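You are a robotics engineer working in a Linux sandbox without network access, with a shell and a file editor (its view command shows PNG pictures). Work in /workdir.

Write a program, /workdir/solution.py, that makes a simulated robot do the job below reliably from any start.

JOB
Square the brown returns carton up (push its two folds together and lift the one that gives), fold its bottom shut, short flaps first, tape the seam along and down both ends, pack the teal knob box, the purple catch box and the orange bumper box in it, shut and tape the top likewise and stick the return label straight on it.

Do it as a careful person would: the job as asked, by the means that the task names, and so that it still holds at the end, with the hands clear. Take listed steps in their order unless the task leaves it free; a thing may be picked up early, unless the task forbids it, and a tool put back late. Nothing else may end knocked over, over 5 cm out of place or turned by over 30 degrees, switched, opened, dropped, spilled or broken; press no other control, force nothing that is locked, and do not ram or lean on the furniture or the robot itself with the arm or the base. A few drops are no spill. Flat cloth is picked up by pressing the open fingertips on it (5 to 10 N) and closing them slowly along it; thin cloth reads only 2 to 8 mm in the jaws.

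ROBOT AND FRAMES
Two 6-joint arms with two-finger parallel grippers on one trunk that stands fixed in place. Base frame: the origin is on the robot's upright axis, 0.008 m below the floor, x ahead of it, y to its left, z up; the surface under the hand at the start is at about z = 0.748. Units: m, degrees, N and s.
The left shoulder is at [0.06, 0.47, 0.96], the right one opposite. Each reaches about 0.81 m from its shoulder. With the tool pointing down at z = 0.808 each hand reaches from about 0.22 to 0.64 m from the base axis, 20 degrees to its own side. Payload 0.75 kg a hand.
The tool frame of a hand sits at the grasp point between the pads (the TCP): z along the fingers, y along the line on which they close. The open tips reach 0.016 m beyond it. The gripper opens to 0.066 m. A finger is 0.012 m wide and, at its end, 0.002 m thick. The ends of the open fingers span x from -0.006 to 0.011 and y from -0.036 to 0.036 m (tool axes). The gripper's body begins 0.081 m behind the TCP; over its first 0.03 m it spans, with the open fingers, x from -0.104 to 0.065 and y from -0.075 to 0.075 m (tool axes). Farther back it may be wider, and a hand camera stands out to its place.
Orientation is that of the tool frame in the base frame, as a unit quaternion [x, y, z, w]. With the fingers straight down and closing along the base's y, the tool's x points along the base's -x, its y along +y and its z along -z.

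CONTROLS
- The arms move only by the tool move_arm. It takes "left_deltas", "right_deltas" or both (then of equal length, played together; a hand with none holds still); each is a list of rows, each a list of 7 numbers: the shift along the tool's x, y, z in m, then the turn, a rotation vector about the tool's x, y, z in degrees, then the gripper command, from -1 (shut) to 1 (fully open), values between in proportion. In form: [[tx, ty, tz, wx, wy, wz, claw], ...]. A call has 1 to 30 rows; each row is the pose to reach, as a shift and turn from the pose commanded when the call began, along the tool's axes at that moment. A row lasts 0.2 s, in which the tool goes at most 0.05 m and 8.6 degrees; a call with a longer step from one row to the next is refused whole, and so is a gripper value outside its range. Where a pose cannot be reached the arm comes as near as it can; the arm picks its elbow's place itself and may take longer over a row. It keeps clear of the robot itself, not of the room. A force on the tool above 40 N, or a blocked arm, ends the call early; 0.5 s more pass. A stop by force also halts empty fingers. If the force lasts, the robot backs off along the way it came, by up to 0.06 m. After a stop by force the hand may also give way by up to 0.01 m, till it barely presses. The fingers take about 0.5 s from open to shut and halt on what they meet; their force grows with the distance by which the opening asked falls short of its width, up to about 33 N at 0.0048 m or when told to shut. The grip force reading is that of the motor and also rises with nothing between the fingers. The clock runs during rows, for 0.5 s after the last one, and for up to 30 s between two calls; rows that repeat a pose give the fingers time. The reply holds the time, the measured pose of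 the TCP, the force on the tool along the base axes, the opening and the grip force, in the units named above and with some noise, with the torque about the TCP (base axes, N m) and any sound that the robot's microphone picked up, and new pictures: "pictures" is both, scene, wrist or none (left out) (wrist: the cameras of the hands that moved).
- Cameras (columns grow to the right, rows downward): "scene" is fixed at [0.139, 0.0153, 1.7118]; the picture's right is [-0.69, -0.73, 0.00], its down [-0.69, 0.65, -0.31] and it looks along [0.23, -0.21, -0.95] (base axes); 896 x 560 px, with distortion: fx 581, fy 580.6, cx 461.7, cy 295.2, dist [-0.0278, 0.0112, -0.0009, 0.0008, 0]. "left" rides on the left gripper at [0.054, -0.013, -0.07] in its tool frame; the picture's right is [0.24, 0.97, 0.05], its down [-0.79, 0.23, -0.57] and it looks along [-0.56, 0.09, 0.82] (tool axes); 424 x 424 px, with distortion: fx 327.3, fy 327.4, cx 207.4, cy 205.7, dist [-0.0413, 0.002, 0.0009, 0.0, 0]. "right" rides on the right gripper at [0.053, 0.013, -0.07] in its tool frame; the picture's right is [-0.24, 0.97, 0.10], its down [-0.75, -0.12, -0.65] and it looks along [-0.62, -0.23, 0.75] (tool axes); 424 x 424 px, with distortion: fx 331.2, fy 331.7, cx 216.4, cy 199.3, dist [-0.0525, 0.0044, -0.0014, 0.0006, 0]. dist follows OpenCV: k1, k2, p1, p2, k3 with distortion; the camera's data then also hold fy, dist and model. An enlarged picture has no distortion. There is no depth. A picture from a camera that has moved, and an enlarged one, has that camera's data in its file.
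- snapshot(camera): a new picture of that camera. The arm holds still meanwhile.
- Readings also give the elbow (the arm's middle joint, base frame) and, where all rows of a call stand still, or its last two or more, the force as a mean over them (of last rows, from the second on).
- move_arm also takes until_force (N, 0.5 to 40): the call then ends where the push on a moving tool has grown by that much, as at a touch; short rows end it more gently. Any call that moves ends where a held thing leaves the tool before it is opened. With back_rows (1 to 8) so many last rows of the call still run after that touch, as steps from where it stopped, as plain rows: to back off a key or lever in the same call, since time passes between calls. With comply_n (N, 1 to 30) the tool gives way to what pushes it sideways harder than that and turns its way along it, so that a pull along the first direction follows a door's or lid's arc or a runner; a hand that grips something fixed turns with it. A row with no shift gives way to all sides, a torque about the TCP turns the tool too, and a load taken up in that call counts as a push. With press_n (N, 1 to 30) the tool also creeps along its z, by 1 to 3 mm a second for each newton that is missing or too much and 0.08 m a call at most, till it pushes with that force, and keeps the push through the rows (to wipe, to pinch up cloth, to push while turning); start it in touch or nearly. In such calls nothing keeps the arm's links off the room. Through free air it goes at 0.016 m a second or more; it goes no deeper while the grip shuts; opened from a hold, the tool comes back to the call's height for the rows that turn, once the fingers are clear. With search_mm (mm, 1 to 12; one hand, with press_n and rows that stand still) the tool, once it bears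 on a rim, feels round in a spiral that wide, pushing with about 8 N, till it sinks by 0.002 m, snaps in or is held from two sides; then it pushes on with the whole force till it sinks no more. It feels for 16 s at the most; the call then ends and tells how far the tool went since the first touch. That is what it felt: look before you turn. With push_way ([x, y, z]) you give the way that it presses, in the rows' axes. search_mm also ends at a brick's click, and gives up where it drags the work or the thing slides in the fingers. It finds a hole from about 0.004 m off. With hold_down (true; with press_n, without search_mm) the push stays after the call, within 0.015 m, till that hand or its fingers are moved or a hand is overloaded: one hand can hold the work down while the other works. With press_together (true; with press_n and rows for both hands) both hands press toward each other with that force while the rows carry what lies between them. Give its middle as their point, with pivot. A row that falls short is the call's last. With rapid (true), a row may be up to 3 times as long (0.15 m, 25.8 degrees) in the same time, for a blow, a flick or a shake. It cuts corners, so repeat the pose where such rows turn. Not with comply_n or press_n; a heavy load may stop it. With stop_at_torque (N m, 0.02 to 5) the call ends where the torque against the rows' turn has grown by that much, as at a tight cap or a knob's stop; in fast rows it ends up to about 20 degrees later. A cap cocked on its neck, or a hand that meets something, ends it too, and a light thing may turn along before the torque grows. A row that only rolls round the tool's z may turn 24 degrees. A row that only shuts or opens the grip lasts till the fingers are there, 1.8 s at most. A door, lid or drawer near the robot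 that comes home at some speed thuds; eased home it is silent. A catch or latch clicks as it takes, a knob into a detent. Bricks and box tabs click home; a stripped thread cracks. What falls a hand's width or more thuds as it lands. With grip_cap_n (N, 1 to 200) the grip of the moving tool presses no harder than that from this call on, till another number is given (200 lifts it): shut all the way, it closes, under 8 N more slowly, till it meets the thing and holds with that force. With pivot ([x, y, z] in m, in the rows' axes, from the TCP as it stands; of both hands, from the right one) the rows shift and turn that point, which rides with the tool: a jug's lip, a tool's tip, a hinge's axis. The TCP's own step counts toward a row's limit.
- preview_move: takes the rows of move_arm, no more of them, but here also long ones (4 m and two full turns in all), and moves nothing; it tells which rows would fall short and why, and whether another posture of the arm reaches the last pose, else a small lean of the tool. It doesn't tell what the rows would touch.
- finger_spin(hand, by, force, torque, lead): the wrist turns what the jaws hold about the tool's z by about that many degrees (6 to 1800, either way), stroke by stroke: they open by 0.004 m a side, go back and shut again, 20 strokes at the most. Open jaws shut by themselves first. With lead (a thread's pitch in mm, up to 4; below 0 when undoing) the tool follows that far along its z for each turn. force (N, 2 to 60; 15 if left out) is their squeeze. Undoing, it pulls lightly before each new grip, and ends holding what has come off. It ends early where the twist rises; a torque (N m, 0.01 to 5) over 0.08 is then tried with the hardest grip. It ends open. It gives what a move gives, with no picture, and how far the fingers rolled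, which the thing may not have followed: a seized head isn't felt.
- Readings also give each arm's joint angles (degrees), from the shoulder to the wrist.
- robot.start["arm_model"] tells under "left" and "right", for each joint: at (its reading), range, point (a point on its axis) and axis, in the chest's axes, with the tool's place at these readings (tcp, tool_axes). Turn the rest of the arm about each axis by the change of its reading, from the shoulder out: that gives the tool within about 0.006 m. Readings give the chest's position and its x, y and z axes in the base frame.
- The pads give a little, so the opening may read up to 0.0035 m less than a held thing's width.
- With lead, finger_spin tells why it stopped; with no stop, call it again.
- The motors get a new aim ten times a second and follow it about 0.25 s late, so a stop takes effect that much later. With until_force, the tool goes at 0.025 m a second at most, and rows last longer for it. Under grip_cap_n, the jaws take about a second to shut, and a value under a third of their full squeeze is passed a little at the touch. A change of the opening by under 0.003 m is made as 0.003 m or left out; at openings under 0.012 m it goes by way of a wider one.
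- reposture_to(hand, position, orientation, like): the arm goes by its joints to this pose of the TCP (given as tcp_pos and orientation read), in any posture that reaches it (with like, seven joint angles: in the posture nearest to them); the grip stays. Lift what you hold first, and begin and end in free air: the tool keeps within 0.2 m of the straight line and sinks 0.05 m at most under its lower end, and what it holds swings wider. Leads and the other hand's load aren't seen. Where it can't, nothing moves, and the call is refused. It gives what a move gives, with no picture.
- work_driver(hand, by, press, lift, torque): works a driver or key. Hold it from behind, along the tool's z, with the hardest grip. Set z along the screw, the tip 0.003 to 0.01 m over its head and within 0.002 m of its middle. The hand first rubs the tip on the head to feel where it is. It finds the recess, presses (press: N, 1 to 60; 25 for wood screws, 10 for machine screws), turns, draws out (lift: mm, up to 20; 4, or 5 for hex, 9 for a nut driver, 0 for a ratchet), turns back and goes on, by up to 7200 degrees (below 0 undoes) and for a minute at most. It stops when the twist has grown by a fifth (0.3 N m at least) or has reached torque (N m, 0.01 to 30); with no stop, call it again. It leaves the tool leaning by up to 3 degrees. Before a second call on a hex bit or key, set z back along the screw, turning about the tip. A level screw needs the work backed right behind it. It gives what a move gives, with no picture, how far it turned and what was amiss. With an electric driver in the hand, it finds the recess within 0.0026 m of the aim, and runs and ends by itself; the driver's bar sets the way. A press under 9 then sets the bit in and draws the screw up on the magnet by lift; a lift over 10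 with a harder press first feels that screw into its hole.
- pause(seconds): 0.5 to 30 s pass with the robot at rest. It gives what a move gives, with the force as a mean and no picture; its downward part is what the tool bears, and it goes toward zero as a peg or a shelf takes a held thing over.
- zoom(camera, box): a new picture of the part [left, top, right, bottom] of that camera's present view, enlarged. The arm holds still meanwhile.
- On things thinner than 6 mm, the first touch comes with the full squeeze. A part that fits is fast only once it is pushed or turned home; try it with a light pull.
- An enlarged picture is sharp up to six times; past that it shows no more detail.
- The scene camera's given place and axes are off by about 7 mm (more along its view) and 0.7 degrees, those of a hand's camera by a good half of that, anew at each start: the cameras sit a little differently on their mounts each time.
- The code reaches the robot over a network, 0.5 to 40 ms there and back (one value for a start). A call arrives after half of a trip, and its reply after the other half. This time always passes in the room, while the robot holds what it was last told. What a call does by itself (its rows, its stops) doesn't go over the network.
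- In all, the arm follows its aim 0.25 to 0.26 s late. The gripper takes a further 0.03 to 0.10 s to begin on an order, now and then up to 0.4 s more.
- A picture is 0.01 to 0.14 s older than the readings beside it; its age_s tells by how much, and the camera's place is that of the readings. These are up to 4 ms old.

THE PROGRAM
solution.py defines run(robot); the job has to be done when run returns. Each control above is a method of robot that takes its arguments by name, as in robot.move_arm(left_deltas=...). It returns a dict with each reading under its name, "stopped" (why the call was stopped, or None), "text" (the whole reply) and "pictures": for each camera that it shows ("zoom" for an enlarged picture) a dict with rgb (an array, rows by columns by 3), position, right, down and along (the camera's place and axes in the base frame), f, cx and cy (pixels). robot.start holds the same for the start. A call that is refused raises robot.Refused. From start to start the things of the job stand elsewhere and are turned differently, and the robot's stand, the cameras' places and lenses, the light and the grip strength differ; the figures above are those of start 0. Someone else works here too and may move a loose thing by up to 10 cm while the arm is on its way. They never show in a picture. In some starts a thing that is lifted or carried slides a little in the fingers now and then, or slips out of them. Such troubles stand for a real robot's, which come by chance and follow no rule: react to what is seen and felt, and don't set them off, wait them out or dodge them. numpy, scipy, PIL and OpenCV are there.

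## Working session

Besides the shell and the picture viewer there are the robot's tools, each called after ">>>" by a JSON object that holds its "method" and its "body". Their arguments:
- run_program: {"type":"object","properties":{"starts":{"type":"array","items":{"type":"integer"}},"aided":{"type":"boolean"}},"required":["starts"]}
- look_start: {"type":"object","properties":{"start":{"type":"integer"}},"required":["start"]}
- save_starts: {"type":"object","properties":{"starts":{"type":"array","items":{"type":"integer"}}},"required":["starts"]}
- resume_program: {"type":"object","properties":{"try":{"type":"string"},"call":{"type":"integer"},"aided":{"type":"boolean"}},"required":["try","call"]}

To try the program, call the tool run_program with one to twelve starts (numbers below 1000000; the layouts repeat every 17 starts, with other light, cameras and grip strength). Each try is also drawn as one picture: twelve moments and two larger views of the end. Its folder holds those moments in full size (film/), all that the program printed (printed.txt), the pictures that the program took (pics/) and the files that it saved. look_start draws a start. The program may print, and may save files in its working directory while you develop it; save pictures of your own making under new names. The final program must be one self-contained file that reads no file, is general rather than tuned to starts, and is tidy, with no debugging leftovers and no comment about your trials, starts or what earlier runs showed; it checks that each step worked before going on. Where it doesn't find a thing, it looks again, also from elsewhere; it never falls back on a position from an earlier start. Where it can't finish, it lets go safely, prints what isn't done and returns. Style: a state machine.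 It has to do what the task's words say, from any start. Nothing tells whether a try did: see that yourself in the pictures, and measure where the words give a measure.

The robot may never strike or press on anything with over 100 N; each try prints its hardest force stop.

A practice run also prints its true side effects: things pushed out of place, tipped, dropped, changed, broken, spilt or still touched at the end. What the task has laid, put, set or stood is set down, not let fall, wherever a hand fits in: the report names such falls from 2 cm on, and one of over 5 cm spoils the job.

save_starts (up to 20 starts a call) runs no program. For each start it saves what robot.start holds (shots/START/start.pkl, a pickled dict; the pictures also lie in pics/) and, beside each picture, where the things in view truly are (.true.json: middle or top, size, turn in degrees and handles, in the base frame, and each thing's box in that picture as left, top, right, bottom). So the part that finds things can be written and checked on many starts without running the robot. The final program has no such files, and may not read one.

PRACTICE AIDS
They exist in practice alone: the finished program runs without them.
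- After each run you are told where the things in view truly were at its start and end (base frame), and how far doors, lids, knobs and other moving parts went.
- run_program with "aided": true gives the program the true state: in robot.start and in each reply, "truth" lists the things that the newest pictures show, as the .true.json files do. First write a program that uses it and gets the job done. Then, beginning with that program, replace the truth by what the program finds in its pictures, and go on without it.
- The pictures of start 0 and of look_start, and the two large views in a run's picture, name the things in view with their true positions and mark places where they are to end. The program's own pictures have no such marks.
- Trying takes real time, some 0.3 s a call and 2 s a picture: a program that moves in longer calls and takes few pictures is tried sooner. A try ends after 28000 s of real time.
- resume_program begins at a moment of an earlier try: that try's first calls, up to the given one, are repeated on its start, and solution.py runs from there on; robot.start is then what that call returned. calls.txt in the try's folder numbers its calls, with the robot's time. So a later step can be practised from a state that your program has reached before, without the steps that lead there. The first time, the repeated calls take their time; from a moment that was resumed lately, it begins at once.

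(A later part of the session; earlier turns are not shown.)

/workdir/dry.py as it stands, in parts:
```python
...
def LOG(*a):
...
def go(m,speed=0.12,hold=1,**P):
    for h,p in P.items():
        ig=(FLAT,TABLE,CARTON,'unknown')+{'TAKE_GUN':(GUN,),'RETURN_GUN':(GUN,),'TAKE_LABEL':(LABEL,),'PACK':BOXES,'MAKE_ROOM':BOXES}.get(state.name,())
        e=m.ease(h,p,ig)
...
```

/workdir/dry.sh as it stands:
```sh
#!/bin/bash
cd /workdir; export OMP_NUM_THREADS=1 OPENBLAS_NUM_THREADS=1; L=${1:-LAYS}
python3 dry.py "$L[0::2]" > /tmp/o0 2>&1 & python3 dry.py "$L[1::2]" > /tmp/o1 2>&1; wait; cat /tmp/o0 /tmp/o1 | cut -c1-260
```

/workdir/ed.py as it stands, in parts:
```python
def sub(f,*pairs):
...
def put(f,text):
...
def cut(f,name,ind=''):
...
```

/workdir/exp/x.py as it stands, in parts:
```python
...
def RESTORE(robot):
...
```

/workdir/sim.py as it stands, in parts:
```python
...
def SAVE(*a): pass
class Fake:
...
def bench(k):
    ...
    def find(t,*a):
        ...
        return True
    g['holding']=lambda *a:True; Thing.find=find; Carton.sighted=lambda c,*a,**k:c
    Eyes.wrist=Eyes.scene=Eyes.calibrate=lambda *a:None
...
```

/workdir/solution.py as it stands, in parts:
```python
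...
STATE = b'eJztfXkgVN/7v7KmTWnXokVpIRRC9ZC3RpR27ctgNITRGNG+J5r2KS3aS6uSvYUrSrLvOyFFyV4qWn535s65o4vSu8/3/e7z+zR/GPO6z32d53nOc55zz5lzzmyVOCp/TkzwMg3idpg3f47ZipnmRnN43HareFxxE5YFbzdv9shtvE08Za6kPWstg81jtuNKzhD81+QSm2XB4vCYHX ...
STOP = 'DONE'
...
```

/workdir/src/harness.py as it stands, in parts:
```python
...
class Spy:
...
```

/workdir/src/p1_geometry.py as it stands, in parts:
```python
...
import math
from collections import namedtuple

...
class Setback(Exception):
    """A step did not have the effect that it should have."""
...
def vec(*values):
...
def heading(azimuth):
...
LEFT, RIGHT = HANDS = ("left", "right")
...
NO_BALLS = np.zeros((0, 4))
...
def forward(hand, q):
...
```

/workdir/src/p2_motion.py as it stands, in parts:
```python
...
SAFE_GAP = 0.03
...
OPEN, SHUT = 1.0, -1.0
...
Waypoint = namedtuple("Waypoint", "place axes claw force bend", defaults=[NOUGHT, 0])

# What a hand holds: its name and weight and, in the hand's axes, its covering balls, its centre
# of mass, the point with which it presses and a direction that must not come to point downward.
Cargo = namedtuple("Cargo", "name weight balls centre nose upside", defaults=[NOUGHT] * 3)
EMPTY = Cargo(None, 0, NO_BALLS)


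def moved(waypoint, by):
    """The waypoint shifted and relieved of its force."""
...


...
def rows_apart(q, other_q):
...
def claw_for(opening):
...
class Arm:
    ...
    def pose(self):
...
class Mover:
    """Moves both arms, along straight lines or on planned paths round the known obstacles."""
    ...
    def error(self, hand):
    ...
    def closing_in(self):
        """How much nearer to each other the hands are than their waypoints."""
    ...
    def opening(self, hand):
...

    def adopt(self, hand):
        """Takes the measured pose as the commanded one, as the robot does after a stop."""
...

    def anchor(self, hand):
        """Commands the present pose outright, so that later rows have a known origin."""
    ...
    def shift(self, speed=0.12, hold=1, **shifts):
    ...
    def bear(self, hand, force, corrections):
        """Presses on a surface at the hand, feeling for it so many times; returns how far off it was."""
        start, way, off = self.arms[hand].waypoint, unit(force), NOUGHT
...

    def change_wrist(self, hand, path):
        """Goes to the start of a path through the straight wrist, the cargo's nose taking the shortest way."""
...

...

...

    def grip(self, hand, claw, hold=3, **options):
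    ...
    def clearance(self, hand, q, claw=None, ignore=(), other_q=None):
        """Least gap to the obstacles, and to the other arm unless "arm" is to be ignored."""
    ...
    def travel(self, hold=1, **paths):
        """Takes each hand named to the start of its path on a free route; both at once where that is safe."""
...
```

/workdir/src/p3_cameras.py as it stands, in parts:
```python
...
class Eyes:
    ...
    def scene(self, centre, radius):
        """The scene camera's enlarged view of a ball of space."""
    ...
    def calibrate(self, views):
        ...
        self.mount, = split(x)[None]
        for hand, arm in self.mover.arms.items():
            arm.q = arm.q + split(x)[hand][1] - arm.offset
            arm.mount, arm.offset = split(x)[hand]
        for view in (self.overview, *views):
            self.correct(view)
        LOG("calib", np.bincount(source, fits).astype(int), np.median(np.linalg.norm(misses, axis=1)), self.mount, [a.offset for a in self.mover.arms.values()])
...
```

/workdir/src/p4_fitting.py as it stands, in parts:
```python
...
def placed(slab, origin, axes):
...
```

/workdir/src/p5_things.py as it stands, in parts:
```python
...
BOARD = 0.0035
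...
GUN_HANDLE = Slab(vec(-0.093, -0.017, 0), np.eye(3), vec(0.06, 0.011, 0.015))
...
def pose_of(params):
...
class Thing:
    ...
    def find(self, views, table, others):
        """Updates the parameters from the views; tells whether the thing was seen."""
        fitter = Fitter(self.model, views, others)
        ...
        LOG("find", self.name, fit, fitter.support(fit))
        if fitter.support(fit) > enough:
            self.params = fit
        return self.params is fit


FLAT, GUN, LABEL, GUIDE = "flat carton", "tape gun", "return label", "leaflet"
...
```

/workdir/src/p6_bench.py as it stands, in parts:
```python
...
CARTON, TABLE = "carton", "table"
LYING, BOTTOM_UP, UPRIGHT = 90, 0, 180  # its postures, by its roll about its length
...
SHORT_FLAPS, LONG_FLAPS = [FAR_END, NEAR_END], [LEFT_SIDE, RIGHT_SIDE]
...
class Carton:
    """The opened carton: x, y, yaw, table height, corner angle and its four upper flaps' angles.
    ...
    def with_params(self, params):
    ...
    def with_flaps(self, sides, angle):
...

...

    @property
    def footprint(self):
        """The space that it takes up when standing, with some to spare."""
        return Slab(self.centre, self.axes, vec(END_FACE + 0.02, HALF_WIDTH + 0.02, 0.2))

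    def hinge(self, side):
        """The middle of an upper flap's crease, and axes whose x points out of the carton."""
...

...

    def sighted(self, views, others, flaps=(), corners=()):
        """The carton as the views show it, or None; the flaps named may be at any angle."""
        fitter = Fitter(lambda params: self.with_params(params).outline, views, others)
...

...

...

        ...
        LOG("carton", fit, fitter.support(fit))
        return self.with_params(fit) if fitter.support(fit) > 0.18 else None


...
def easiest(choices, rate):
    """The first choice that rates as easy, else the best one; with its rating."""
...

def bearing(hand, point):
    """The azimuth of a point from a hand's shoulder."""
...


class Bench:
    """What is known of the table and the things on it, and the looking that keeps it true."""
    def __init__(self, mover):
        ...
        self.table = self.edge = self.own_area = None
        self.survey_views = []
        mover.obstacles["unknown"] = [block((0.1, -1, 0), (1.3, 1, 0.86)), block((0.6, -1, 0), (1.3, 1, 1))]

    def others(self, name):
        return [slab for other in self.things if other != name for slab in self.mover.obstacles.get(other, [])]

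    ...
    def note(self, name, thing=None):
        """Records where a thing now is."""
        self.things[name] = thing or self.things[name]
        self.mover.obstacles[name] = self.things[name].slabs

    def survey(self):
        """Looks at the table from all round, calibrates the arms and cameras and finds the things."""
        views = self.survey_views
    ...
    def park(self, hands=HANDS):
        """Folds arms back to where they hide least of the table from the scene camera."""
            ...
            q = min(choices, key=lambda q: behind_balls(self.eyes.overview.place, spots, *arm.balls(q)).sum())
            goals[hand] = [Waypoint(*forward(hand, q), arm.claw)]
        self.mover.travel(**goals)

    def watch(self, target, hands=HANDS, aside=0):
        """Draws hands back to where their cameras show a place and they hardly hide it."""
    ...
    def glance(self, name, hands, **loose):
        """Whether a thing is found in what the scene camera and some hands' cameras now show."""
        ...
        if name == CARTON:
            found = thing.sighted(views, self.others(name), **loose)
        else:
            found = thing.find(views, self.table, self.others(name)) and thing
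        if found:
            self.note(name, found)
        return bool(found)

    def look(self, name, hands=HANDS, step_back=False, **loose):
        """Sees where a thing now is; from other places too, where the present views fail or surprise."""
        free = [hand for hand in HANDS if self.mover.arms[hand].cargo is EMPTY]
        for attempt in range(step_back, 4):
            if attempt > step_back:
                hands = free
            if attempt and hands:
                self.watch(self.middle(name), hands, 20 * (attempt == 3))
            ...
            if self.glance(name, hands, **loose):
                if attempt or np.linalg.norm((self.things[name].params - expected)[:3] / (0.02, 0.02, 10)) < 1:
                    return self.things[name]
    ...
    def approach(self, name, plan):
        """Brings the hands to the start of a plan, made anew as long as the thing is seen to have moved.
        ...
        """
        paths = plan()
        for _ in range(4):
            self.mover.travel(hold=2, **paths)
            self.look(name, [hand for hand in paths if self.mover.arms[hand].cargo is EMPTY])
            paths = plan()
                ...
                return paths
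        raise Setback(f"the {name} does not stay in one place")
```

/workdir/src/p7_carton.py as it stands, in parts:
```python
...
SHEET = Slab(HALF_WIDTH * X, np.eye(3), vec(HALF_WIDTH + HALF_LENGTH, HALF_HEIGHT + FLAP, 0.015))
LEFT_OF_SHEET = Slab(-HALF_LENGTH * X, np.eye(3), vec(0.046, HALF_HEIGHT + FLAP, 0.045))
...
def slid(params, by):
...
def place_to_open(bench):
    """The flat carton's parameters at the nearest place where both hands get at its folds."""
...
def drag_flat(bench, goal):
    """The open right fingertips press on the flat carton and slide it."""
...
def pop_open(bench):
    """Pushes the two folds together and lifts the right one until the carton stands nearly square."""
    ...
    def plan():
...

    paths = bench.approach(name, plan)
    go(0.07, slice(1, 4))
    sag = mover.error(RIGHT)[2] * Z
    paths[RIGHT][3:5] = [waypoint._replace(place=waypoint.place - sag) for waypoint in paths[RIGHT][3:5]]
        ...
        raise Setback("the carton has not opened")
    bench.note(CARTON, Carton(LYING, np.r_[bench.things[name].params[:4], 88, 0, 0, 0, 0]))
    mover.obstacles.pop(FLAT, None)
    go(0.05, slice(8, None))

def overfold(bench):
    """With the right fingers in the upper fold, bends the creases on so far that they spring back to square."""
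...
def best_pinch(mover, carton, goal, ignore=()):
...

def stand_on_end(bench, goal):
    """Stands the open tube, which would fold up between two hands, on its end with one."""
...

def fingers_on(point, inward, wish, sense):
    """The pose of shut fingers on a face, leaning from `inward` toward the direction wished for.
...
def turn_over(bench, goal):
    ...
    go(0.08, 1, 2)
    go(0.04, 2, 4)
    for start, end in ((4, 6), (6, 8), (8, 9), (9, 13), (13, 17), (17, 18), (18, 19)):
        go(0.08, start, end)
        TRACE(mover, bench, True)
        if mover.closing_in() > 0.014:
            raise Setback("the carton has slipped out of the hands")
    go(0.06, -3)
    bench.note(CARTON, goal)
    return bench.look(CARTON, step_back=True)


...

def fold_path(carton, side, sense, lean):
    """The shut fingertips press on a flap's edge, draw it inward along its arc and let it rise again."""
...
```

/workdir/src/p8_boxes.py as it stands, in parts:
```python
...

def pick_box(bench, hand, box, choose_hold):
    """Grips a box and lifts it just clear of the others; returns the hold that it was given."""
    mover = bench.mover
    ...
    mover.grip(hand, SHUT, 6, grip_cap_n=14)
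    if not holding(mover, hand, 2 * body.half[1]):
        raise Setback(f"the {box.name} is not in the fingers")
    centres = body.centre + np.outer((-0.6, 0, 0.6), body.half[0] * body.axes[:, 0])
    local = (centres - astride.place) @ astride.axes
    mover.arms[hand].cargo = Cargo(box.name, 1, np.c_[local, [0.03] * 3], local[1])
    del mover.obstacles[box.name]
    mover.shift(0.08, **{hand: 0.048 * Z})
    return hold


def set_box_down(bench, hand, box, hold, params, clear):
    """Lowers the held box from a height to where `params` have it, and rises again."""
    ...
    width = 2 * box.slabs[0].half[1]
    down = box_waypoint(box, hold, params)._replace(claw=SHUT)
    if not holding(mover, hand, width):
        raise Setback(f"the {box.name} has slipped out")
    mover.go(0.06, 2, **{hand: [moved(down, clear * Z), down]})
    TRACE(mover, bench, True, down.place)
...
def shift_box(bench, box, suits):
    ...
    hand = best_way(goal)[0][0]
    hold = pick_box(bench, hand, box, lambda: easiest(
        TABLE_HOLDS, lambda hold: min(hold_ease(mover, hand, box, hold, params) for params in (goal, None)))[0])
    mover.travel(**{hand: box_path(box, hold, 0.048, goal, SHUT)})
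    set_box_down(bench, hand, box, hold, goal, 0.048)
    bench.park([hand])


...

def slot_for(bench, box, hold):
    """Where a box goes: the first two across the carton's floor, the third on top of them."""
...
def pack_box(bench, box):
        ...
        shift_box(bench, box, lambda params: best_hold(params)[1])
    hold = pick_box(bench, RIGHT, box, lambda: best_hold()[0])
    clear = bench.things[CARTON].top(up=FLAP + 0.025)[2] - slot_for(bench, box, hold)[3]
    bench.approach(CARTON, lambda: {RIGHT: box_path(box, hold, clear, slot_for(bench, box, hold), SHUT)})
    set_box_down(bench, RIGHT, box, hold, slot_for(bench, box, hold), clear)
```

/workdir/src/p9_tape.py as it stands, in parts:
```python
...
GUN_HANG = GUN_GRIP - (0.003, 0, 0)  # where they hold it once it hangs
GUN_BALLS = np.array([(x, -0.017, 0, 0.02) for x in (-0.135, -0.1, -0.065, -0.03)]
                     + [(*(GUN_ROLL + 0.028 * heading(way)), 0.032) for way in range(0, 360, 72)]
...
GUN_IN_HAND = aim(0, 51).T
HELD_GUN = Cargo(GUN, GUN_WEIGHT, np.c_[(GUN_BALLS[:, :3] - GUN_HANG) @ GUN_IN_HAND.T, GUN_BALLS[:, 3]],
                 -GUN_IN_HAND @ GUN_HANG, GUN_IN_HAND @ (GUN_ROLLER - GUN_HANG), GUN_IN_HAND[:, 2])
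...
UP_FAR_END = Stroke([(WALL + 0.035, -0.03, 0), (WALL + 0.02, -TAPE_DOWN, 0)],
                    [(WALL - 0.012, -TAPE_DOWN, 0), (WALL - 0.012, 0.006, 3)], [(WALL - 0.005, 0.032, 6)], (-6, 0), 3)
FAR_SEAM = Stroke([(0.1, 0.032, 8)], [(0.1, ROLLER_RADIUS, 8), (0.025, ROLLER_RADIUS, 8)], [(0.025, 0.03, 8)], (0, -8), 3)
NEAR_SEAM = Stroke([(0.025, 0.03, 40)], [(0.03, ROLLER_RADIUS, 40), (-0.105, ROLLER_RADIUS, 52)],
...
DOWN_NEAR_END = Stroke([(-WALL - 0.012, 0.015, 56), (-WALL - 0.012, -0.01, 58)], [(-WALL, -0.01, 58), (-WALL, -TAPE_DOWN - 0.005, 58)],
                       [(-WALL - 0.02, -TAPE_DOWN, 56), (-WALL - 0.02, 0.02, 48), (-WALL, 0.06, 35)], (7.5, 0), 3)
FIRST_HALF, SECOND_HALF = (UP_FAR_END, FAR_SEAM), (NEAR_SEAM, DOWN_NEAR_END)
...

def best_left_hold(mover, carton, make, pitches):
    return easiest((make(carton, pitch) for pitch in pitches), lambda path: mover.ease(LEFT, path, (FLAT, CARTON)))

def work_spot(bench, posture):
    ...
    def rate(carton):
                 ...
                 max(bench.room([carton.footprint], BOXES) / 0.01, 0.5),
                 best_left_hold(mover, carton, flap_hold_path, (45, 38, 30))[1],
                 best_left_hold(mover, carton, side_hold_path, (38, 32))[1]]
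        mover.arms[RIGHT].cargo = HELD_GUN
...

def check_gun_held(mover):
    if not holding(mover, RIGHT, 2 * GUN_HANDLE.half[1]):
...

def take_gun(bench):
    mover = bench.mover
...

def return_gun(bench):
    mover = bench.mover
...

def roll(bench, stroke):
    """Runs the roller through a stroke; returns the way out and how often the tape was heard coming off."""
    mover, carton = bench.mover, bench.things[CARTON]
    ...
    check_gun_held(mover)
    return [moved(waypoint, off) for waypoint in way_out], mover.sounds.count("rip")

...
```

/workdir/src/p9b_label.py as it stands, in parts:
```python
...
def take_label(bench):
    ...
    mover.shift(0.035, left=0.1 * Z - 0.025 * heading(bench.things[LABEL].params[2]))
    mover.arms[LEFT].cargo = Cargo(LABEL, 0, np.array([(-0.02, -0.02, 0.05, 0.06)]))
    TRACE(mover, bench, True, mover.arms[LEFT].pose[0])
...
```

View /workdir/v/a.jpg

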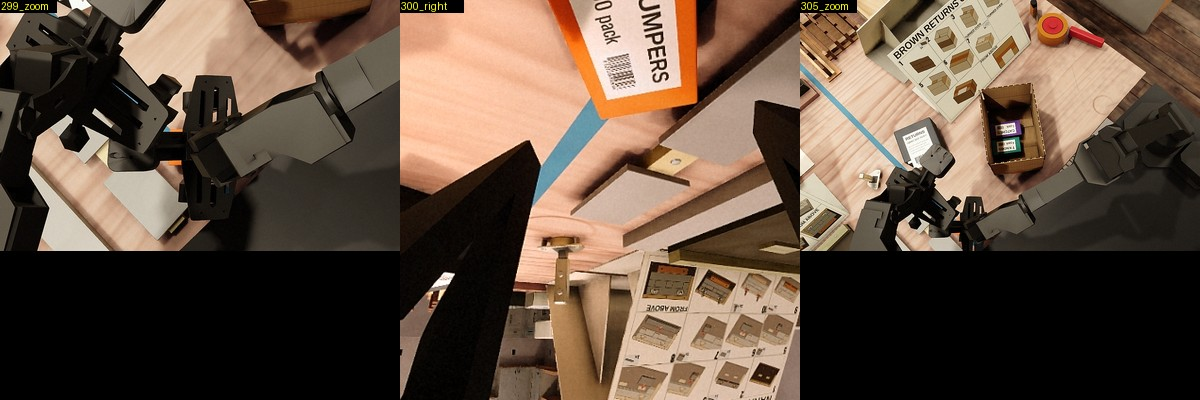

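```bash
cd /workdir && export OMP_NUM_THREADS=1 OPENBLAS_NUM_THREADS=1; sed -n 1,32p src/p1_geometry.py; cat > src/p9c_job.py <<'E'
# ---------------------------------------------------------------- the job

MOST_SETBACKS = 4  # in one state before the job is given up


class State(enum.Enum):
    SURVEY = enum.auto()
    MAKE_ROOM = enum.auto()
    OPEN_UP = enum.auto()
    SQUARE = enum.auto()
    SET_IN_PLACE = enum.auto()
    FOLD_SHORT = enum.auto()
    FOLD_LONG = enum.auto()
    TAKE_GUN = enum.auto()
    TAPE = enum.auto()
    RETURN_GUN = enum.auto()
    TURN_OVER = enum.auto()
    PACK = enum.auto()
    TAKE_LABEL = enum.auto()
    STICK_LABEL = enum.auto()
    RUB_LABEL = enum.auto()
    RECOVER = enum.auto()
    WITHDRAW = enum.auto()
    DONE = enum.auto()


class Job:
    """The state machine. Each state has a method of its name that returns the next state.

    A state that finds that its step has not worked raises Setback; it is then begun anew by way of RECOVER.
    """

    def __init__(self, robot):
        self.mover = Mover(robot)
        self.bench = Bench(self.mover)
        self.to_do = ["squaring up", "bottom", *BOXES, "top", LABEL]
        self.strokes = []  # of the tape gun, still to be made on this seam
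        self.gun_home = None
        self.interrupted = State.SURVEY

    @property
    def carton(self):
        return self.bench.things[CARTON]

    def holds(self, name):
        return any(arm.cargo.name == name for arm in self.mover.arms.values())

    def survey(self):
        for hand in HANDS:
            self.mover.anchor(hand)
        self.bench.survey()
        LOG("edge", self.bench.edge)
        return State.MAKE_ROOM

    def make_room(self):
        bench = self.bench
        goal = place_to_open(bench)
        LOG("drag", (goal - bench.things[FLAT].params)[:2])
        clear_boxes(bench, [placed(slab, *pose_of(goal)) for slab in (SHEET, LEFT_OF_SHEET)])
        if np.linalg.norm(goal - bench.things[FLAT].params) > 0.01:
            drag_flat(bench, goal)
        return State.OPEN_UP

    def open_up(self):
        pop_open(self.bench)
        return State.SQUARE

    def square(self):
        overfold(self.bench)
        require(abs(self.carton.corner - 90) < 10, "the carton is not square")
        self.to_do.remove("squaring up")
        return State.SET_IN_PLACE

    def set_in_place(self):
        goal = work_spot(self.bench, UPRIGHT if self.carton.posture == UPRIGHT else BOTTOM_UP)
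        LOG("spot", goal.params[:4])
        clear_boxes(self.bench, [goal.footprint])
        carry_by_flap(self.bench, goal)
        require(alike(self.carton.params, goal.params), "the carton is not where it was to stand")
        return State.PACK if self.to_do[0] in BOXES else State.FOLD_SHORT

    def fold_short(self):
        for side in SHORT_FLAPS:
            if self.carton.flaps[side] < HALF_FOLDED:
                fold_flap(self.bench, side)
            if self.carton.flaps[side] < FOLDED:
                crease_flap(self.bench, side)
        self.bench.look(CARTON, step_back=True, flaps=SHORT_FLAPS)
        require(self.carton.flaps[SHORT_FLAPS].min() >= FOLDED, "a short flap has sprung back")
        return State.FOLD_LONG

    def fold_long(self):
        for side in LONG_FLAPS:
            if self.carton.flaps[side] < HALF_FOLDED:
                fold_flap(self.bench, side)
        self.bench.look(CARTON, step_back=True, flaps=LONG_FLAPS)
        require(self.carton.flaps[LONG_FLAPS].min() >= HALF_FOLDED, "a long flap has sprung back")
        self.strokes = [*FIRST_HALF, *SECOND_HALF]
        return State.TAKE_GUN

    def take_gun(self):
        if not self.holds(GUN):
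            grip_gun(self.bench)
            if self.gun_home is None:
                self.gun_home = self.bench.things[GUN].params
            self.bench.lift(RIGHT, HELD_GUN, 0.06)
        return State.TAPE if self.strokes else State.RETURN_GUN

    def tape(self):
        if not self.holds(GUN):
            return State.TAKE_GUN
        tape_seam(self.bench, self.strokes)
        return State.RETURN_GUN

    def return_gun(self):
        if self.holds(GUN):
            lay_gun(self.bench, self.gun_home)
        if not alike(self.bench.look(GUN, [RIGHT]).params, self.gun_home, 1.8):
            return State.TAKE_GUN
        self.gun_home = None
        return State.TURN_OVER if self.to_do.pop(0) == "bottom" else State.TAKE_LABEL

    def turn_over(self):
        if self.carton.posture != UPRIGHT:
            goal, ease = turning_spot(self.bench)
            LOG("spot turn", goal.params[:4], ease)
            clear_boxes(self.bench, turning_room(self.carton, goal))
            turn_over(self.bench, goal)
        return State.SET_IN_PLACE

    def pack(self):
        pack_box(self.bench, self.bench.things[self.to_do[0]])
        self.to_do.pop(0)
        return State.PACK if self.to_do[0] in BOXES else State.FOLD_SHORT

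    def take_label(self):
        if not self.holds(LABEL):
            take_label(self.bench)
        return State.STICK_LABEL

    def stick_label(self):
        stick_label(self.bench)
        return State.RUB_LABEL

    def rub_label(self):
        self.to_do.remove(LABEL)
        return State.WITHDRAW

    def recover(self):
        self.bench.free_hands()
        if self.bench.rivals or CARTON in self.bench.things:
            self.bench.find_carton()
        if self.interrupted in (State.OPEN_UP, State.SQUARE):
            return State.OPEN_UP if CARTON in self.bench.things else State.MAKE_ROOM
        return self.interrupted

    def withdraw(self):
        if self.holds(GUN):
            lay_gun(self.bench, self.gun_home)
        for hand, arm in self.mover.arms.items():
            if arm.cargo is not EMPTY:
                self.mover.let_down([hand])
                self.bench.free_hands()
        self.bench.park()
        return State.DONE


E
cat > src/q_run.py <<'E'
def run(robot):
    job, state = Job(robot), State.SURVEY
    setbacks = Counter()
    while state is not State.DONE:
        try:
            state = getattr(job, state.name.lower())()
        except (Setback, robot.Refused) as trouble:
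            state = job.set_back(state, trouble)
    if job.to_do:
        print("Not done:", ", ".join(job.to_do))
E
cat > exp/dev.py <<'E'
def run(robot):
    robot = Spy(robot)
    if STATE: tag, job = RESTORE(robot); state = State[tag]
    else: job, state = Job(robot), State.SURVEY
    while True:
        SAVE(state.name, job)
        if state.name in (STOP, 'DONE'): break
        try:
            state = getattr(job, state.name.lower())()
        except Exception as e:
            LOG('FAIL', '<'.join(f.name for f in traceback.extract_tb(e.__traceback__)[:0:-1] if f.name not in ('play', '_play2', 'require')), repr(e)[:150]); job.bench.eyes.scene(vec(0.42, -0.15, 0.8), 0.4); LOG('T')
            if not isinstance(e, (Setback, robot.Refused)): LOG(traceback.format_exc()[-400:]); break
            state = job.set_back(state, e)
def print(*a): LOG('PRINT', *a)
E
cat > _e.py <<'E'
from ed import *
sub('p9c','''    def survey(self):''','''    def set_back(self, state, trouble):
        """Counts a setback; after too many in one step, the job is wound up."""
        print(f"Setback in {state.name}: {trouble}")
        if state is not State.RECOVER:
            self.interrupted = state
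        step = self.interrupted, len(self.to_do)
        self.setbacks[step] += 1
        if self.setbacks[step] > MOST_SETBACKS:
            if self.interrupted is State.WITHDRAW:
                return State.DONE
            self.interrupted = State.WITHDRAW
        return State.RECOVER

    def survey(self):''','''        self.interrupted = State.SURVEY
''','''        self.interrupted = State.SURVEY
        self.setbacks = Counter()
''','''        if self.bench.rivals or CARTON in self.bench.things:
''','''        if self.interrupted is not State.WITHDRAW:
''')
sub('p1','import namedtuple','import Counter, namedtuple')
sub('p2','''# What a hand holds: its name and weight and,''','''# What a hand holds: its name, width and weight and,''','"name weight balls','"name width weight balls','Cargo(None, 0, NO_BALLS)','Cargo(None, 0, 0, NO_BALLS)',
'''def moved(waypoint''','''def require(condition, trouble):
    if not condition:
        raise Setback(trouble)


def moved(waypoint''','''    def adopt(self''','''    def holding(self, hand):
        width = self.arms[hand].cargo.width
        return width - min(0.006, 0.7 * width) <= self.opening(hand) < width + 0.006

    def check_hold(self, hand):
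        require(self.holding(hand), f"the {self.arms[hand].cargo.name} is not in the fingers")

    def adopt(self''','''    def change_wrist(''','''    def let_down(self, hands):
        """Lowers hands until what they hold rests on something."""
        for _ in range(30):
            starts = {hand: self.arms[hand].waypoint for hand in hands}
            self.go(0.06, **{hand: [start._replace(place=start.place - 0.01 * Z)] for hand, start in starts.items()})
            if np.mean([self.error(hand)[2] for hand in hands]) > 0.007:
                break
        for hand in hands:
            self.arms[hand].cargo = EMPTY

    def change_wrist(''')
sub('p6','''def bearing(''','''def alike(params, other, leeway=1):
    """Whether two places of a thing are much the same."""
    return np.linalg.norm((params - other)[:3] / (0.02, 0.02, 10)) < leeway


def bearing(''','np.linalg.norm((self.things[name].params - expected)[:3] / (0.02, 0.02, 10)) < 1','alike(self.things[name].params, expected)',
'''        self.survey_views = []
''','''        self.survey_views = []
        self.rivals = []  # how else the carton may have ended up, should the present step go wrong
''','''            goals[hand] = [Waypoint(*forward(hand, q), arm.claw)]
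        self.mover.travel(**goals)
''','''            if rows_apart(q, arm.q) > 2:
                goals[hand] = [Waypoint(*forward(hand, q), arm.claw, bend=1)]
        if goals:
            self.mover.travel(**goals)
''','''        free = [hand for hand in HANDS if self.mover.arms[hand].cargo is EMPTY]
        for attempt''','''        for attempt''','hands = free\n','hands = self.mover.empty(HANDS)\n',
'''        paths = plan()
        for _ in range(4):''','''        paths = plan()
        for _ in range(4):
            self.park(self.mover.empty(set(HANDS) - set(paths)))''','[hand for hand in paths if self.mover.arms[hand].cargo is EMPTY]','self.mover.empty(paths)',
'''        raise Setback(f"the {name} does not stay in one place")
''','''        raise Setback(f"the {name} does not stay in one place")

    def find_carton(self):
        """Looks which of its possible postures the carton has after a mishap."""
        guesses = [self.things[CARTON], *self.rivals] if CARTON in self.things else self.rivals
        if not guesses:
            return
        hands, middle = self.mover.empty(HANDS), guesses[-1].centre
        self.watch(middle, hands)
        views = [self.eyes.scene(middle, 0.35), *map(self.eyes.wrist, hands)]
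        others = self.others(CARTON, FLAT)
        carton, support = max((guess.sighted(views, others, **guess.looseness) for guess in guesses), key=lambda fit: fit[1])
        flat = self.things[FLAT]
        if guesses[0].posture == LYING and not guesses[0].taped and flat.find(views, self.table, others) > support:
            self.things.pop(CARTON, None)
            self.mover.obstacles.pop(CARTON, None)
            self.note(FLAT)
        else:
            require(support, "the carton was not found")
            self.note(CARTON, carton)
        self.rivals = []

    def lift(self, hand, cargo, height):
        """Makes sure that a hand has got hold of a thing, and lifts it."""
        self.mover.arms[hand].cargo = cargo
        self.mover.check_hold(hand)
        del self.mover.obstacles[cargo.name]
        self.mover.shift(0.08, **{hand: height * Z})
        self.mover.check_hold(hand)

    def free_hands(self):
        """Sets the carton down, notes what has been dropped, and takes the hands up out of the work."""
        mover = self.mover
        carrying = [hand for hand in HANDS if mover.arms[hand].cargo.name == CARTON and mover.holding(hand)]
        if carrying:
            mover.let_down(carrying)
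        for hand, arm in mover.arms.items():
            mover.anchor(hand)
            name = arm.cargo.name
            if name and not mover.holding(hand):
                if name != CARTON:
                    place, axes = arm.pose
                    self.things[name].params = np.r_[(place + axes @ arm.cargo.centre)[:2], self.things[name].params[2:]]
                arm.cargo = EMPTY
                self.note(name)
            if arm.cargo is EMPTY:
                mover.grip(hand, claw_for(mover.opening(hand) + 0.012), grip_cap_n=200)
        for hand, arm in mover.arms.items():
            back = moved(arm.waypoint, 0.01 * Z - 0.02 * arm.pose[1][:, 2] * (arm.cargo is EMPTY))
            rises = [[back, moved(back, up * Z)] for up in (0.03, 0.07, 0.12, 0.17)]
            if mover.clearance(hand, arm.q) < SAFE_GAP:
                mover.go(0.08, **{hand: easiest(rises, lambda path: mover.ease(hand, path[1:]))[0]})
''','''    def others(self, name):
        return [slab for other in self.things if other != name for''','''    def others(self, *names):
        return [slab for other in self.things if other not in names for''','''        self.mover.obstacles[name] = self.things[name].slabs
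''','''        self.mover.obstacles[name] = self.things[name].slabs
        if name == CARTON:
            self.mover.obstacles.pop(FLAT, None)
''','''            found = thing.sighted(views, self.others(name), **loose)
        else:
            found = thing.find(views, self.table, self.others(name)) and thing
        if found:
            self.note(name, found)
        return bool(found)
''','''            thing, support = thing.sighted(views, self.others(name), **loose)
        else:
            support = thing.find(views, self.table, self.others(name))
        if support:
            self.note(name, thing)
        return support > 0
''','''        return self.with_params(fit) if fitter.support(fit) > 0.18 else None
''','''        return self.with_params(fit), fitter.support(fit) * (fitter.support(fit) > 0.18)
''','"""The carton as the views show it, or None; the flaps named may be at any angle."""','''"""The carton as the views show it, and how well they do (0: not at all).

        The flaps named may be at any angle, and its corner angle any of those given.
        """''','''    def sighted(''','''    @property
    def looseness(self):
        """What a mishap may have changed in its shape."""
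        return {} if self.taped else {"corners": range(15, 125, 5)} if self.posture == LYING else {"flaps": SIDES}

    def sighted(''')
sub('p2','''    def holding(self''','''    def empty(self, hands):
        return [hand for hand in hands if self.arms[hand].cargo is EMPTY]

    def holding(self''')
sub('p5','''tells whether the thing was seen."""''','''tells how well they show the thing (0: not at all)."""''','''        if fitter.support(fit) > enough:
            self.params = fit
        return self.params is fit
''','''        if fitter.support(fit) < enough:
            return 0
        self.params = fit
        return fitter.support(fit)
''')
cut('p7','stand_on_end')
sub('p7','''def fingers_on(''','''def carry_by_flap(bench, goal):
    """Stands the open carton at a place with one hand; between two, the bare tube would fold up."""
    mover = bench.mover
    (hand, path), = bench.approach(CARTON, lambda: best_pinch(mover, bench.things[CARTON], goal)[0]).items()
    mover.go(0.07, **{hand: path[1:3]})
    mover.grip(hand, SHUT, grip_cap_n=200)
    bench.rivals = [goal]
    bench.lift(hand, Cargo(CARTON, BOARD, 0, NO_BALLS), 0.05)
    mover.go(0.1, **{hand: path[3:-1]})
    mover.check_hold(hand)
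    mover.grip(hand, path[-1].claw)
    mover.arms[hand].cargo = EMPTY
    bench.note(CARTON, goal)
    mover.go(**{hand: path[-1:]})
    bench.look(CARTON, step_back=True)
    bench.rivals = []


def fingers_on(''','''    mover.obstacles.pop(FLAT, None)
''','','''    paths = bench.approach(name, plan)
''','''    paths = bench.approach(name, plan)
    bench.rivals = [Carton(LYING, np.r_[bench.things[name].params[:4], 88, 0, 0, 0, 0])]
''','''    bench.note(CARTON, Carton(LYING, np.r_[bench.things[name].params[:4], 88, 0, 0, 0, 0]))
''','''    bench.note(CARTON, bench.rivals.pop())
''','''    go(0.04, 2, 4)
''','''    go(0.04, 2, 4)
    bench.rivals = [Carton(LYING, np.r_[goal.params[:5], [90] * 4], taped=True), goal]
    for hand in HANDS:
        mover.arms[hand].cargo = Cargo(CARTON, mover.opening(hand), 0, NO_BALLS)
''','''        if mover.closing_in() > 0.014:
            raise Setback("the carton has slipped out of the hands")
    go(0.06, -3)
    bench.note(CARTON, goal)
    return bench.look(CARTON, step_back=True)
''','''        if mover.closing_in() > 0.02:
            break
    for hand in HANDS:
        mover.arms[hand].cargo = EMPTY
    require(mover.closing_in() <= 0.02, "the carton has slipped out of the hands")
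    bench.note(CARTON, goal)
    go(0.06, -3)
    bench.look(CARTON, step_back=True)
    bench.rivals = []
''','''def fold_path(''','''HALF_FOLDED, FOLDED = 38, 83  # least angles at which a flap rests once it is folded, and once it is creased


def fold_path(''')
cut('p8','holding')
sub('p8','''    if not holding(mover, hand, 2 * body.half[1]):
        raise Setback(f"the {box.name} is not in the fingers")
''','','''    mover.arms[hand].cargo = Cargo(box.name, 1, np.c_[local, [0.03] * 3], local[1])
    del mover.obstacles[box.name]
    mover.shift(0.08, **{hand: 0.048 * Z})
    return hold
''','''    box.hold = hold
    bench.lift(hand, Cargo(box.name, 2 * body.half[1], 1, np.c_[local, [0.03] * 3], local[1]), 0.048)
''','''    if not holding(mover, hand, width):
        raise Setback(f"the {box.name} has slipped out")
''','''    mover.check_hold(hand)
''','; returns the hold that it was given."""','."""','def set_box_down(bench, hand, box, hold, params, clear):','def set_box_down(bench, hand, box, params, clear):',
'down = box_waypoint(box, hold, params)','down = box_waypoint(box, box.hold, params)','    hold = pick_box(bench, hand','    pick_box(bench, hand',
'''box_path(box, hold, 0.048, goal, SHUT)})
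    set_box_down(bench, hand, box, hold, goal, 0.048)
    bench.park([hand])
''','''box_path(box, box.hold, 0.048, goal, SHUT)})
    set_box_down(bench, hand, box, goal, 0.048)
''','''    hold = pick_box(bench, RIGHT, box, lambda: best_hold()[0])
''','''    pick_box(bench, RIGHT, box, lambda: best_hold()[0])
    hold = box.hold
''','set_box_down(bench, RIGHT, box, hold, slot','set_box_down(bench, RIGHT, box, slot','''def slot_for(''','''def put_box_back(bench, hand):
    box = bench.things[bench.mover.arms[hand].cargo.name]
    bench.mover.travel(**{hand: box_path(box, box.hold, 0.048, claw=SHUT)})
    set_box_down(bench, hand, box, box.params, 0.048)


def slot_for(''')
sub('p9c','''        if self.interrupted is not State.WITHDRAW:
''','''        for hand, arm in self.mover.arms.items():
            if arm.cargo.name in BOXES:
                put_box_back(self.bench, hand)
        if self.interrupted is not State.WITHDRAW:
''')
cut('p9','check_gun_held'); cut('p9','take_gun'); cut('p9','return_gun')
sub('p9','Cargo(GUN, GUN_WEIGHT,','Cargo(GUN, 2 * GUN_HANDLE.half[1], GUN_WEIGHT,','''def roll(''','''def grip_gun(bench):
    mover = bench.mover
    mover.go(0.07, 2, **bench.approach(GUN, lambda: {RIGHT: gun_path(mover, bench.things[GUN].params)}))
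    mover.grip(RIGHT, SHUT, 4, grip_cap_n=200)


def lay_gun(bench, params):
    mover = bench.mover
    mover.arms[RIGHT].cargo = EMPTY
    path = gun_path(mover, slid(params, -GUN_CREEP * heading(params[2])))
    mover.arms[RIGHT].cargo = HELD_GUN
    lowering = [moved(path[-1], up * Z)._replace(claw=SHUT) for up in (0.06, 0.01, 0)]
    mover.travel(right=lowering)
    mover.go(0.07, 2, right=lowering)
    mover.arms[RIGHT].cargo, bench.things[GUN].params = EMPTY, params
    bench.note(GUN)
    mover.grip(RIGHT, path[-1].claw)
    mover.go(right=path[::-1])


def roll(''','''GUN_BALLS = np''','''GUN_CREEP = 0.007  # how far it has slid on in them by the time it is laid down
GUN_BALLS = np''','check_gun_held(mover)','mover.check_hold(RIGHT)')
put('p9','''def tape_seam(bench, strokes):
    """Makes the strokes while the left hand holds the carton; each one that takes is struck off their list."""
    mover = bench.mover
    mover.travel(right=roller_path(bench.things[CARTON], strokes[:1]))
    hold_path = flap_hold_path if strokes[0] in FIRST_HALF else side_hold_path
    hold = bench.approach(CARTON, lambda: {LEFT: best_left_hold(mover, bench.things[CARTON], hold_path)[0]})[LEFT]
    mover.go(0.05, 2, left=hold)
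    require(mover.error(LEFT)[2] < 0.008, "the long flaps do not go down")
    bench.note(CARTON, bench.things[CARTON].with_flaps(LONG_FLAPS, 90))
    bench.glance(CARTON, [])
    carton = bench.things[CARTON]
    for stroke in strokes.copy():
        if stroke is NEAR_SEAM and hold_path is flap_hold_path:
            lifted, hold = moved(hold[-1], 0.04 * Z), best_left_hold(mover, carton, side_hold_path)[0]
            mover.go(0.08, left=[lifted, *hold])
            mover.change_wrist(RIGHT, roller_path(carton, SECOND_HALF))
        rips = roll(bench, stroke)
        LOG("rips", rips)
        if stroke is FAR_SEAM:
            bench.note(CARTON, Carton(carton.posture, carton.params, taped=rips > 0))
        require(rips >= stroke.rips, "the tape has not taken")
        strokes.pop(0)
    mover.go(0.08, left=hold[::-1])
''')
sub('p9','''    return [moved(waypoint, off) for waypoint in way_out], mover.sounds.count("rip")''','''    mover.go(0.06, 0, right=[moved(waypoint, off) for waypoint in way_out])
    return mover.sounds.count("rip")''','returns the way out and how','returns how',
'''def best_left_hold(mover, carton, make, pitches):
    return easiest((make(carton, pitch) for pitch in pitches),''','''def best_left_hold(mover, carton, make):
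    return easiest((make(carton, pitch) for pitch in (45, 38, 32)),''','flap_hold_path, (45, 38, 30))','flap_hold_path)','side_hold_path, (38, 32))[1]','side_hold_path)[1]',
'(-6, 0), 3)','(-6, 0), 2)','(0, -8), 3)','(0, -8), 2)','(7.5, 0), 3)','(7.5, 0), 1)')
sub('p9b','Cargo(LABEL, 0, np','Cargo(LABEL, 0, 0, np')
E
./B DONE; sed -i "s/g\['holding'\]=lambda \*a:True; Thing.find=find; Carton.sighted=lambda c,\*a,\*\*k:c/Mover.holding=lambda *a:True; Thing.find=find; Carton.sighted=lambda c,*a,**k:(c,1); Mover.error=lambda *a:NOUGHT/" sim.py; sed -i "s/'MAKE_ROOM':BOXES/'MAKE_ROOM':BOXES,'SET_IN_PLACE':BOXES/" dry.py; ./dry.sh | grep -v "  spot\|robot s"
```

```text
"""Erects, tapes, packs and labels the returns carton with two arms.

Lengths are in metres, angles in degrees and forces in newtons, all in the base frame.
A hand's pose is (place of its fingertips, rotation matrix); a waypoint adds the claw command.
"""
import enum
import functools
import itertools
import math
from collections import namedtuple

import cv2
import numpy as np
from scipy.optimize import least_squares
from scipy.sparse import coo_matrix
from scipy.sparse.csgraph import connected_components, dijkstra
from scipy.spatial.transform import Rotation


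class Setback(Exception):
    """A step did not have the effect that it should have."""


# ---------------------------------------------------------------- geometry

X, Y, Z = np.eye(3)
Slab = namedtuple("Slab", "centre axes half")


def vec(*values):
    return np.array(values, float)

built
LAYOUT 0
    PACK ['r: q3 59 q2=55@1 shoul 1@1b15'] 0
    TAPE ['ARMS 0.001', 'ARMS 0.002', 'ARMS 0.003', 'ARMS 0.003'] 1
    STICK_LABEL ['ARMS -0.009', 'ARMS -0.009', 'l: q3 94 q2=49@1 orang -26@1b18'] 0
LAYOUT 2
    drag [ 0.    -0.015]
    shift purp [ -0.   0. -30.] 0.8 ('left', (0, 90, 0))
    TAPE ['ARMS 0.001', 'ARMS 0.002', 'ARMS 0.003', 'ARMS 0.003'] 0
    shift teal [ 0.015 -0.015 30.   ] 0.6 ('left', (180, 70, 0))
    shift purp [-0.045 -0.09  60.   ] 0.8 ('left', (0, 90, 0))
    shift oran [ 0.045 -0.135 60.   ] 0.6 ('left', (180, 90, 0))
    PACK ['l: q3 138 q3=138@0 shoul -4@0b18'] 3
    STICK_LABEL ['ARMS -0.009', 'ARMS -0.009', 'l: q3 84 q2=53@1 orang -28@1b18'] 0
LAYOUT 4
    drag [-0.013  0.007]
    shift purp [ 0.015  0.    60.   ] 0.6 ('left', (0, 90, 0))
    MAKE_ROOM ['l: q3 94 q6=161@0 retur -1@0b18'] 7
    TAPE ['ARMS 0.001', 'ARMS 0.002', 'ARMS 0.003', 'ARMS 0.003'] 1
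    shift teal [-0.   -0.06 60.  ] 0.8 ('left', (0, 90, 0))
    shift purp [ -0.06  -0.09 -90.  ] 0.6 ('left', (0, 90, 0))
    PACK ['l: q3 94 q6=161@0 retur -1@0b18'] 4
    shift oran [ -0.03   -0.165 -30.   ] 0.6 ('left', (0, 90, 0))
    TAPE ['ARMS 0.001', 'ARMS 0.002', 'ARMS 0.003', 'ARMS 0.003'] 1
    STICK_LABEL ['ARMS -0.009', 'ARMS -0.009', 'l: q3 93 q2=49@1 orang -32@1b18'] 0
LAYOUT 6
    drag [-0.03  -0.005]
    TAPE ['ARMS 0.001', 'ARMS 0.002', 'ARMS 0.003', 'ARMS 0.003'] 1
    FAIL RETURN_GUN [] go:216 < go:17 < lay_gun:112 < return_gun:131 Setback("a move is beyond the right arm's reach")
LAYOUT 9
    drag [-0.03  -0.005]
    shift teal [-0.     0.015  0.   ] 0.6 ('left', (0, 90, 0))
    OPEN_UP ['l: q3 92 q2=41@0 teal  2@3b3'] 0
    PACK ['r: q3 80 q2=44@1 shoul 3@1b15'] 1
    shift purp [ -0.045  -0.09  -30.   ] 0.6 ('left', (0, 70, 0))
    shift oran [-0.015 -0.06   0.   ] 0.7 ('left', (0, 90, 0))
    STICK_LABEL ['ARMS -0.009', 'ARMS -0.009', 'l: q3 84 q2=53@1 orang -29@1b18'] 0
LAYOUT 12
    shift teal [-0.     0.015 30.   ] 0.7 ('left', (0, 90, 0))
    shift purp [-0.    0.03 90.  ] 0.8 ('left', (180, 70, 0))
    OPEN_UP ['l: q3 83 q2=47@0 teal  0@3b3'] 0
    SQUARE ['l: q3 84 q2=45@0 teal  4@0b2'] 0
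    shift purp [-0.015  0.    30.   ] 0.8 ('left', (180, 70, 0))
    shift oran [-0.    -0.015 30.   ] 0.9 ('left', (0, 90, 0))
    STICK_LABEL ['ARMS -0.009', 'ARMS -0.009', 'l: q3 84 q2=54@1 orang -27@1b18'] 0
LAYOUT 1
    shift oran [-0.09  0.06  0.  ] 0.6 ('right', (0, 55, 0))
    shift oran [ -0.075   0.09  -90.   ] 0.3 ('left', (0, 90, 0))
    FAIL FOLD_SHORT [] travel:344 < approach:270 < fold_flap:330 < fold_short:99 Setback("a place is beyond the right arm's reach")
LAYOUT 3
    drag [-0.019  0.023]
    shift purp [  0.015   0.015 -60.   ] 0.2 ('left', (0, 70, 0))
    MAKE_ROOM ['l: q3 94 q2=38@1 retur -15@0b20'] 4
    shift teal [ -0.015  -0.03  -60.   ] 0.8 ('left', (0, 90, 0))
    shift purp [-0.045 -0.045 60.   ] 0.6 ('left', (0, 90, 0))
    PACK ['l: q3 78 q2=39@0 retur -15@0b20'] 2
    shift oran [-0.03  -0.105 60.   ] 0.7 ('left', (0, 90, 0))
    STICK_LABEL ['ARMS -0.009', 'ARMS -0.009', 'l: q3 84 q2=54@1 orang -26@1b18'] 0
LAYOUT 5
    drag [-0.043  0.025]
    OPEN_UP ['l: q3 48 q2=66@0 teal  -3@0b11'] 0
    shift teal [  0.045   0.    -30.   ] 0.8 ('left', (0, 70, 0))
    shift teal [-0.  0.  0.] -9 None
    FAIL TURN_OVER [] shift_box:79 < clear_boxes:96 < turn_over:141 Setback('there is no free spot for the teal knob box')
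LAYOUT 7
    drag [-0.01   0.028]
    shift teal [-0.03   0.045 60.   ] 0.6 ('left', (0, 90, 0))
    shift purp [ 0.015  0.    30.   ] 0.9 ('left', (180, 70, 0))
    FAIL FOLD_SHORT [] travel:344 < approach:270 < fold_flap:330 < fold_short:99 Setback("a place is beyond the right arm's reach")
LAYOUT 10
    drag [-0.069 -0.012]
    shift teal [-0.    0.03  0.  ] 0.7 ('left', (0, 90, 0))
    SET_IN_PLACE ['r: q3 49 q3=49@5 shoul 79@0b11'] 4
    FAIL TAPE [] go:216 < go:17 < tape_seam:145 < tape:126 Setback("a move is beyond the left arm's reach")
LAYOUT 15
    drag [-0.015 -0.003]
    shift teal [0.03 0.03 0.  ] 0.0 ('right', (0, 90, 0))
    OPEN_UP ['l: q3 68 q2=55@2 teal  -10@1b2'] 0
    SQUARE ['l: q3 71 q2=52@0 teal  -8@0b2'] 0
    shift teal [  0.045  -0.015 -30.   ] 0.1 ('right', (0, 55, 0))
    FAIL SET_IN_PLACE [] go:216 < go:17 < carry_by_flap:185 < set_in_place:92 Setback("a move is beyond the right arm's reach")
```

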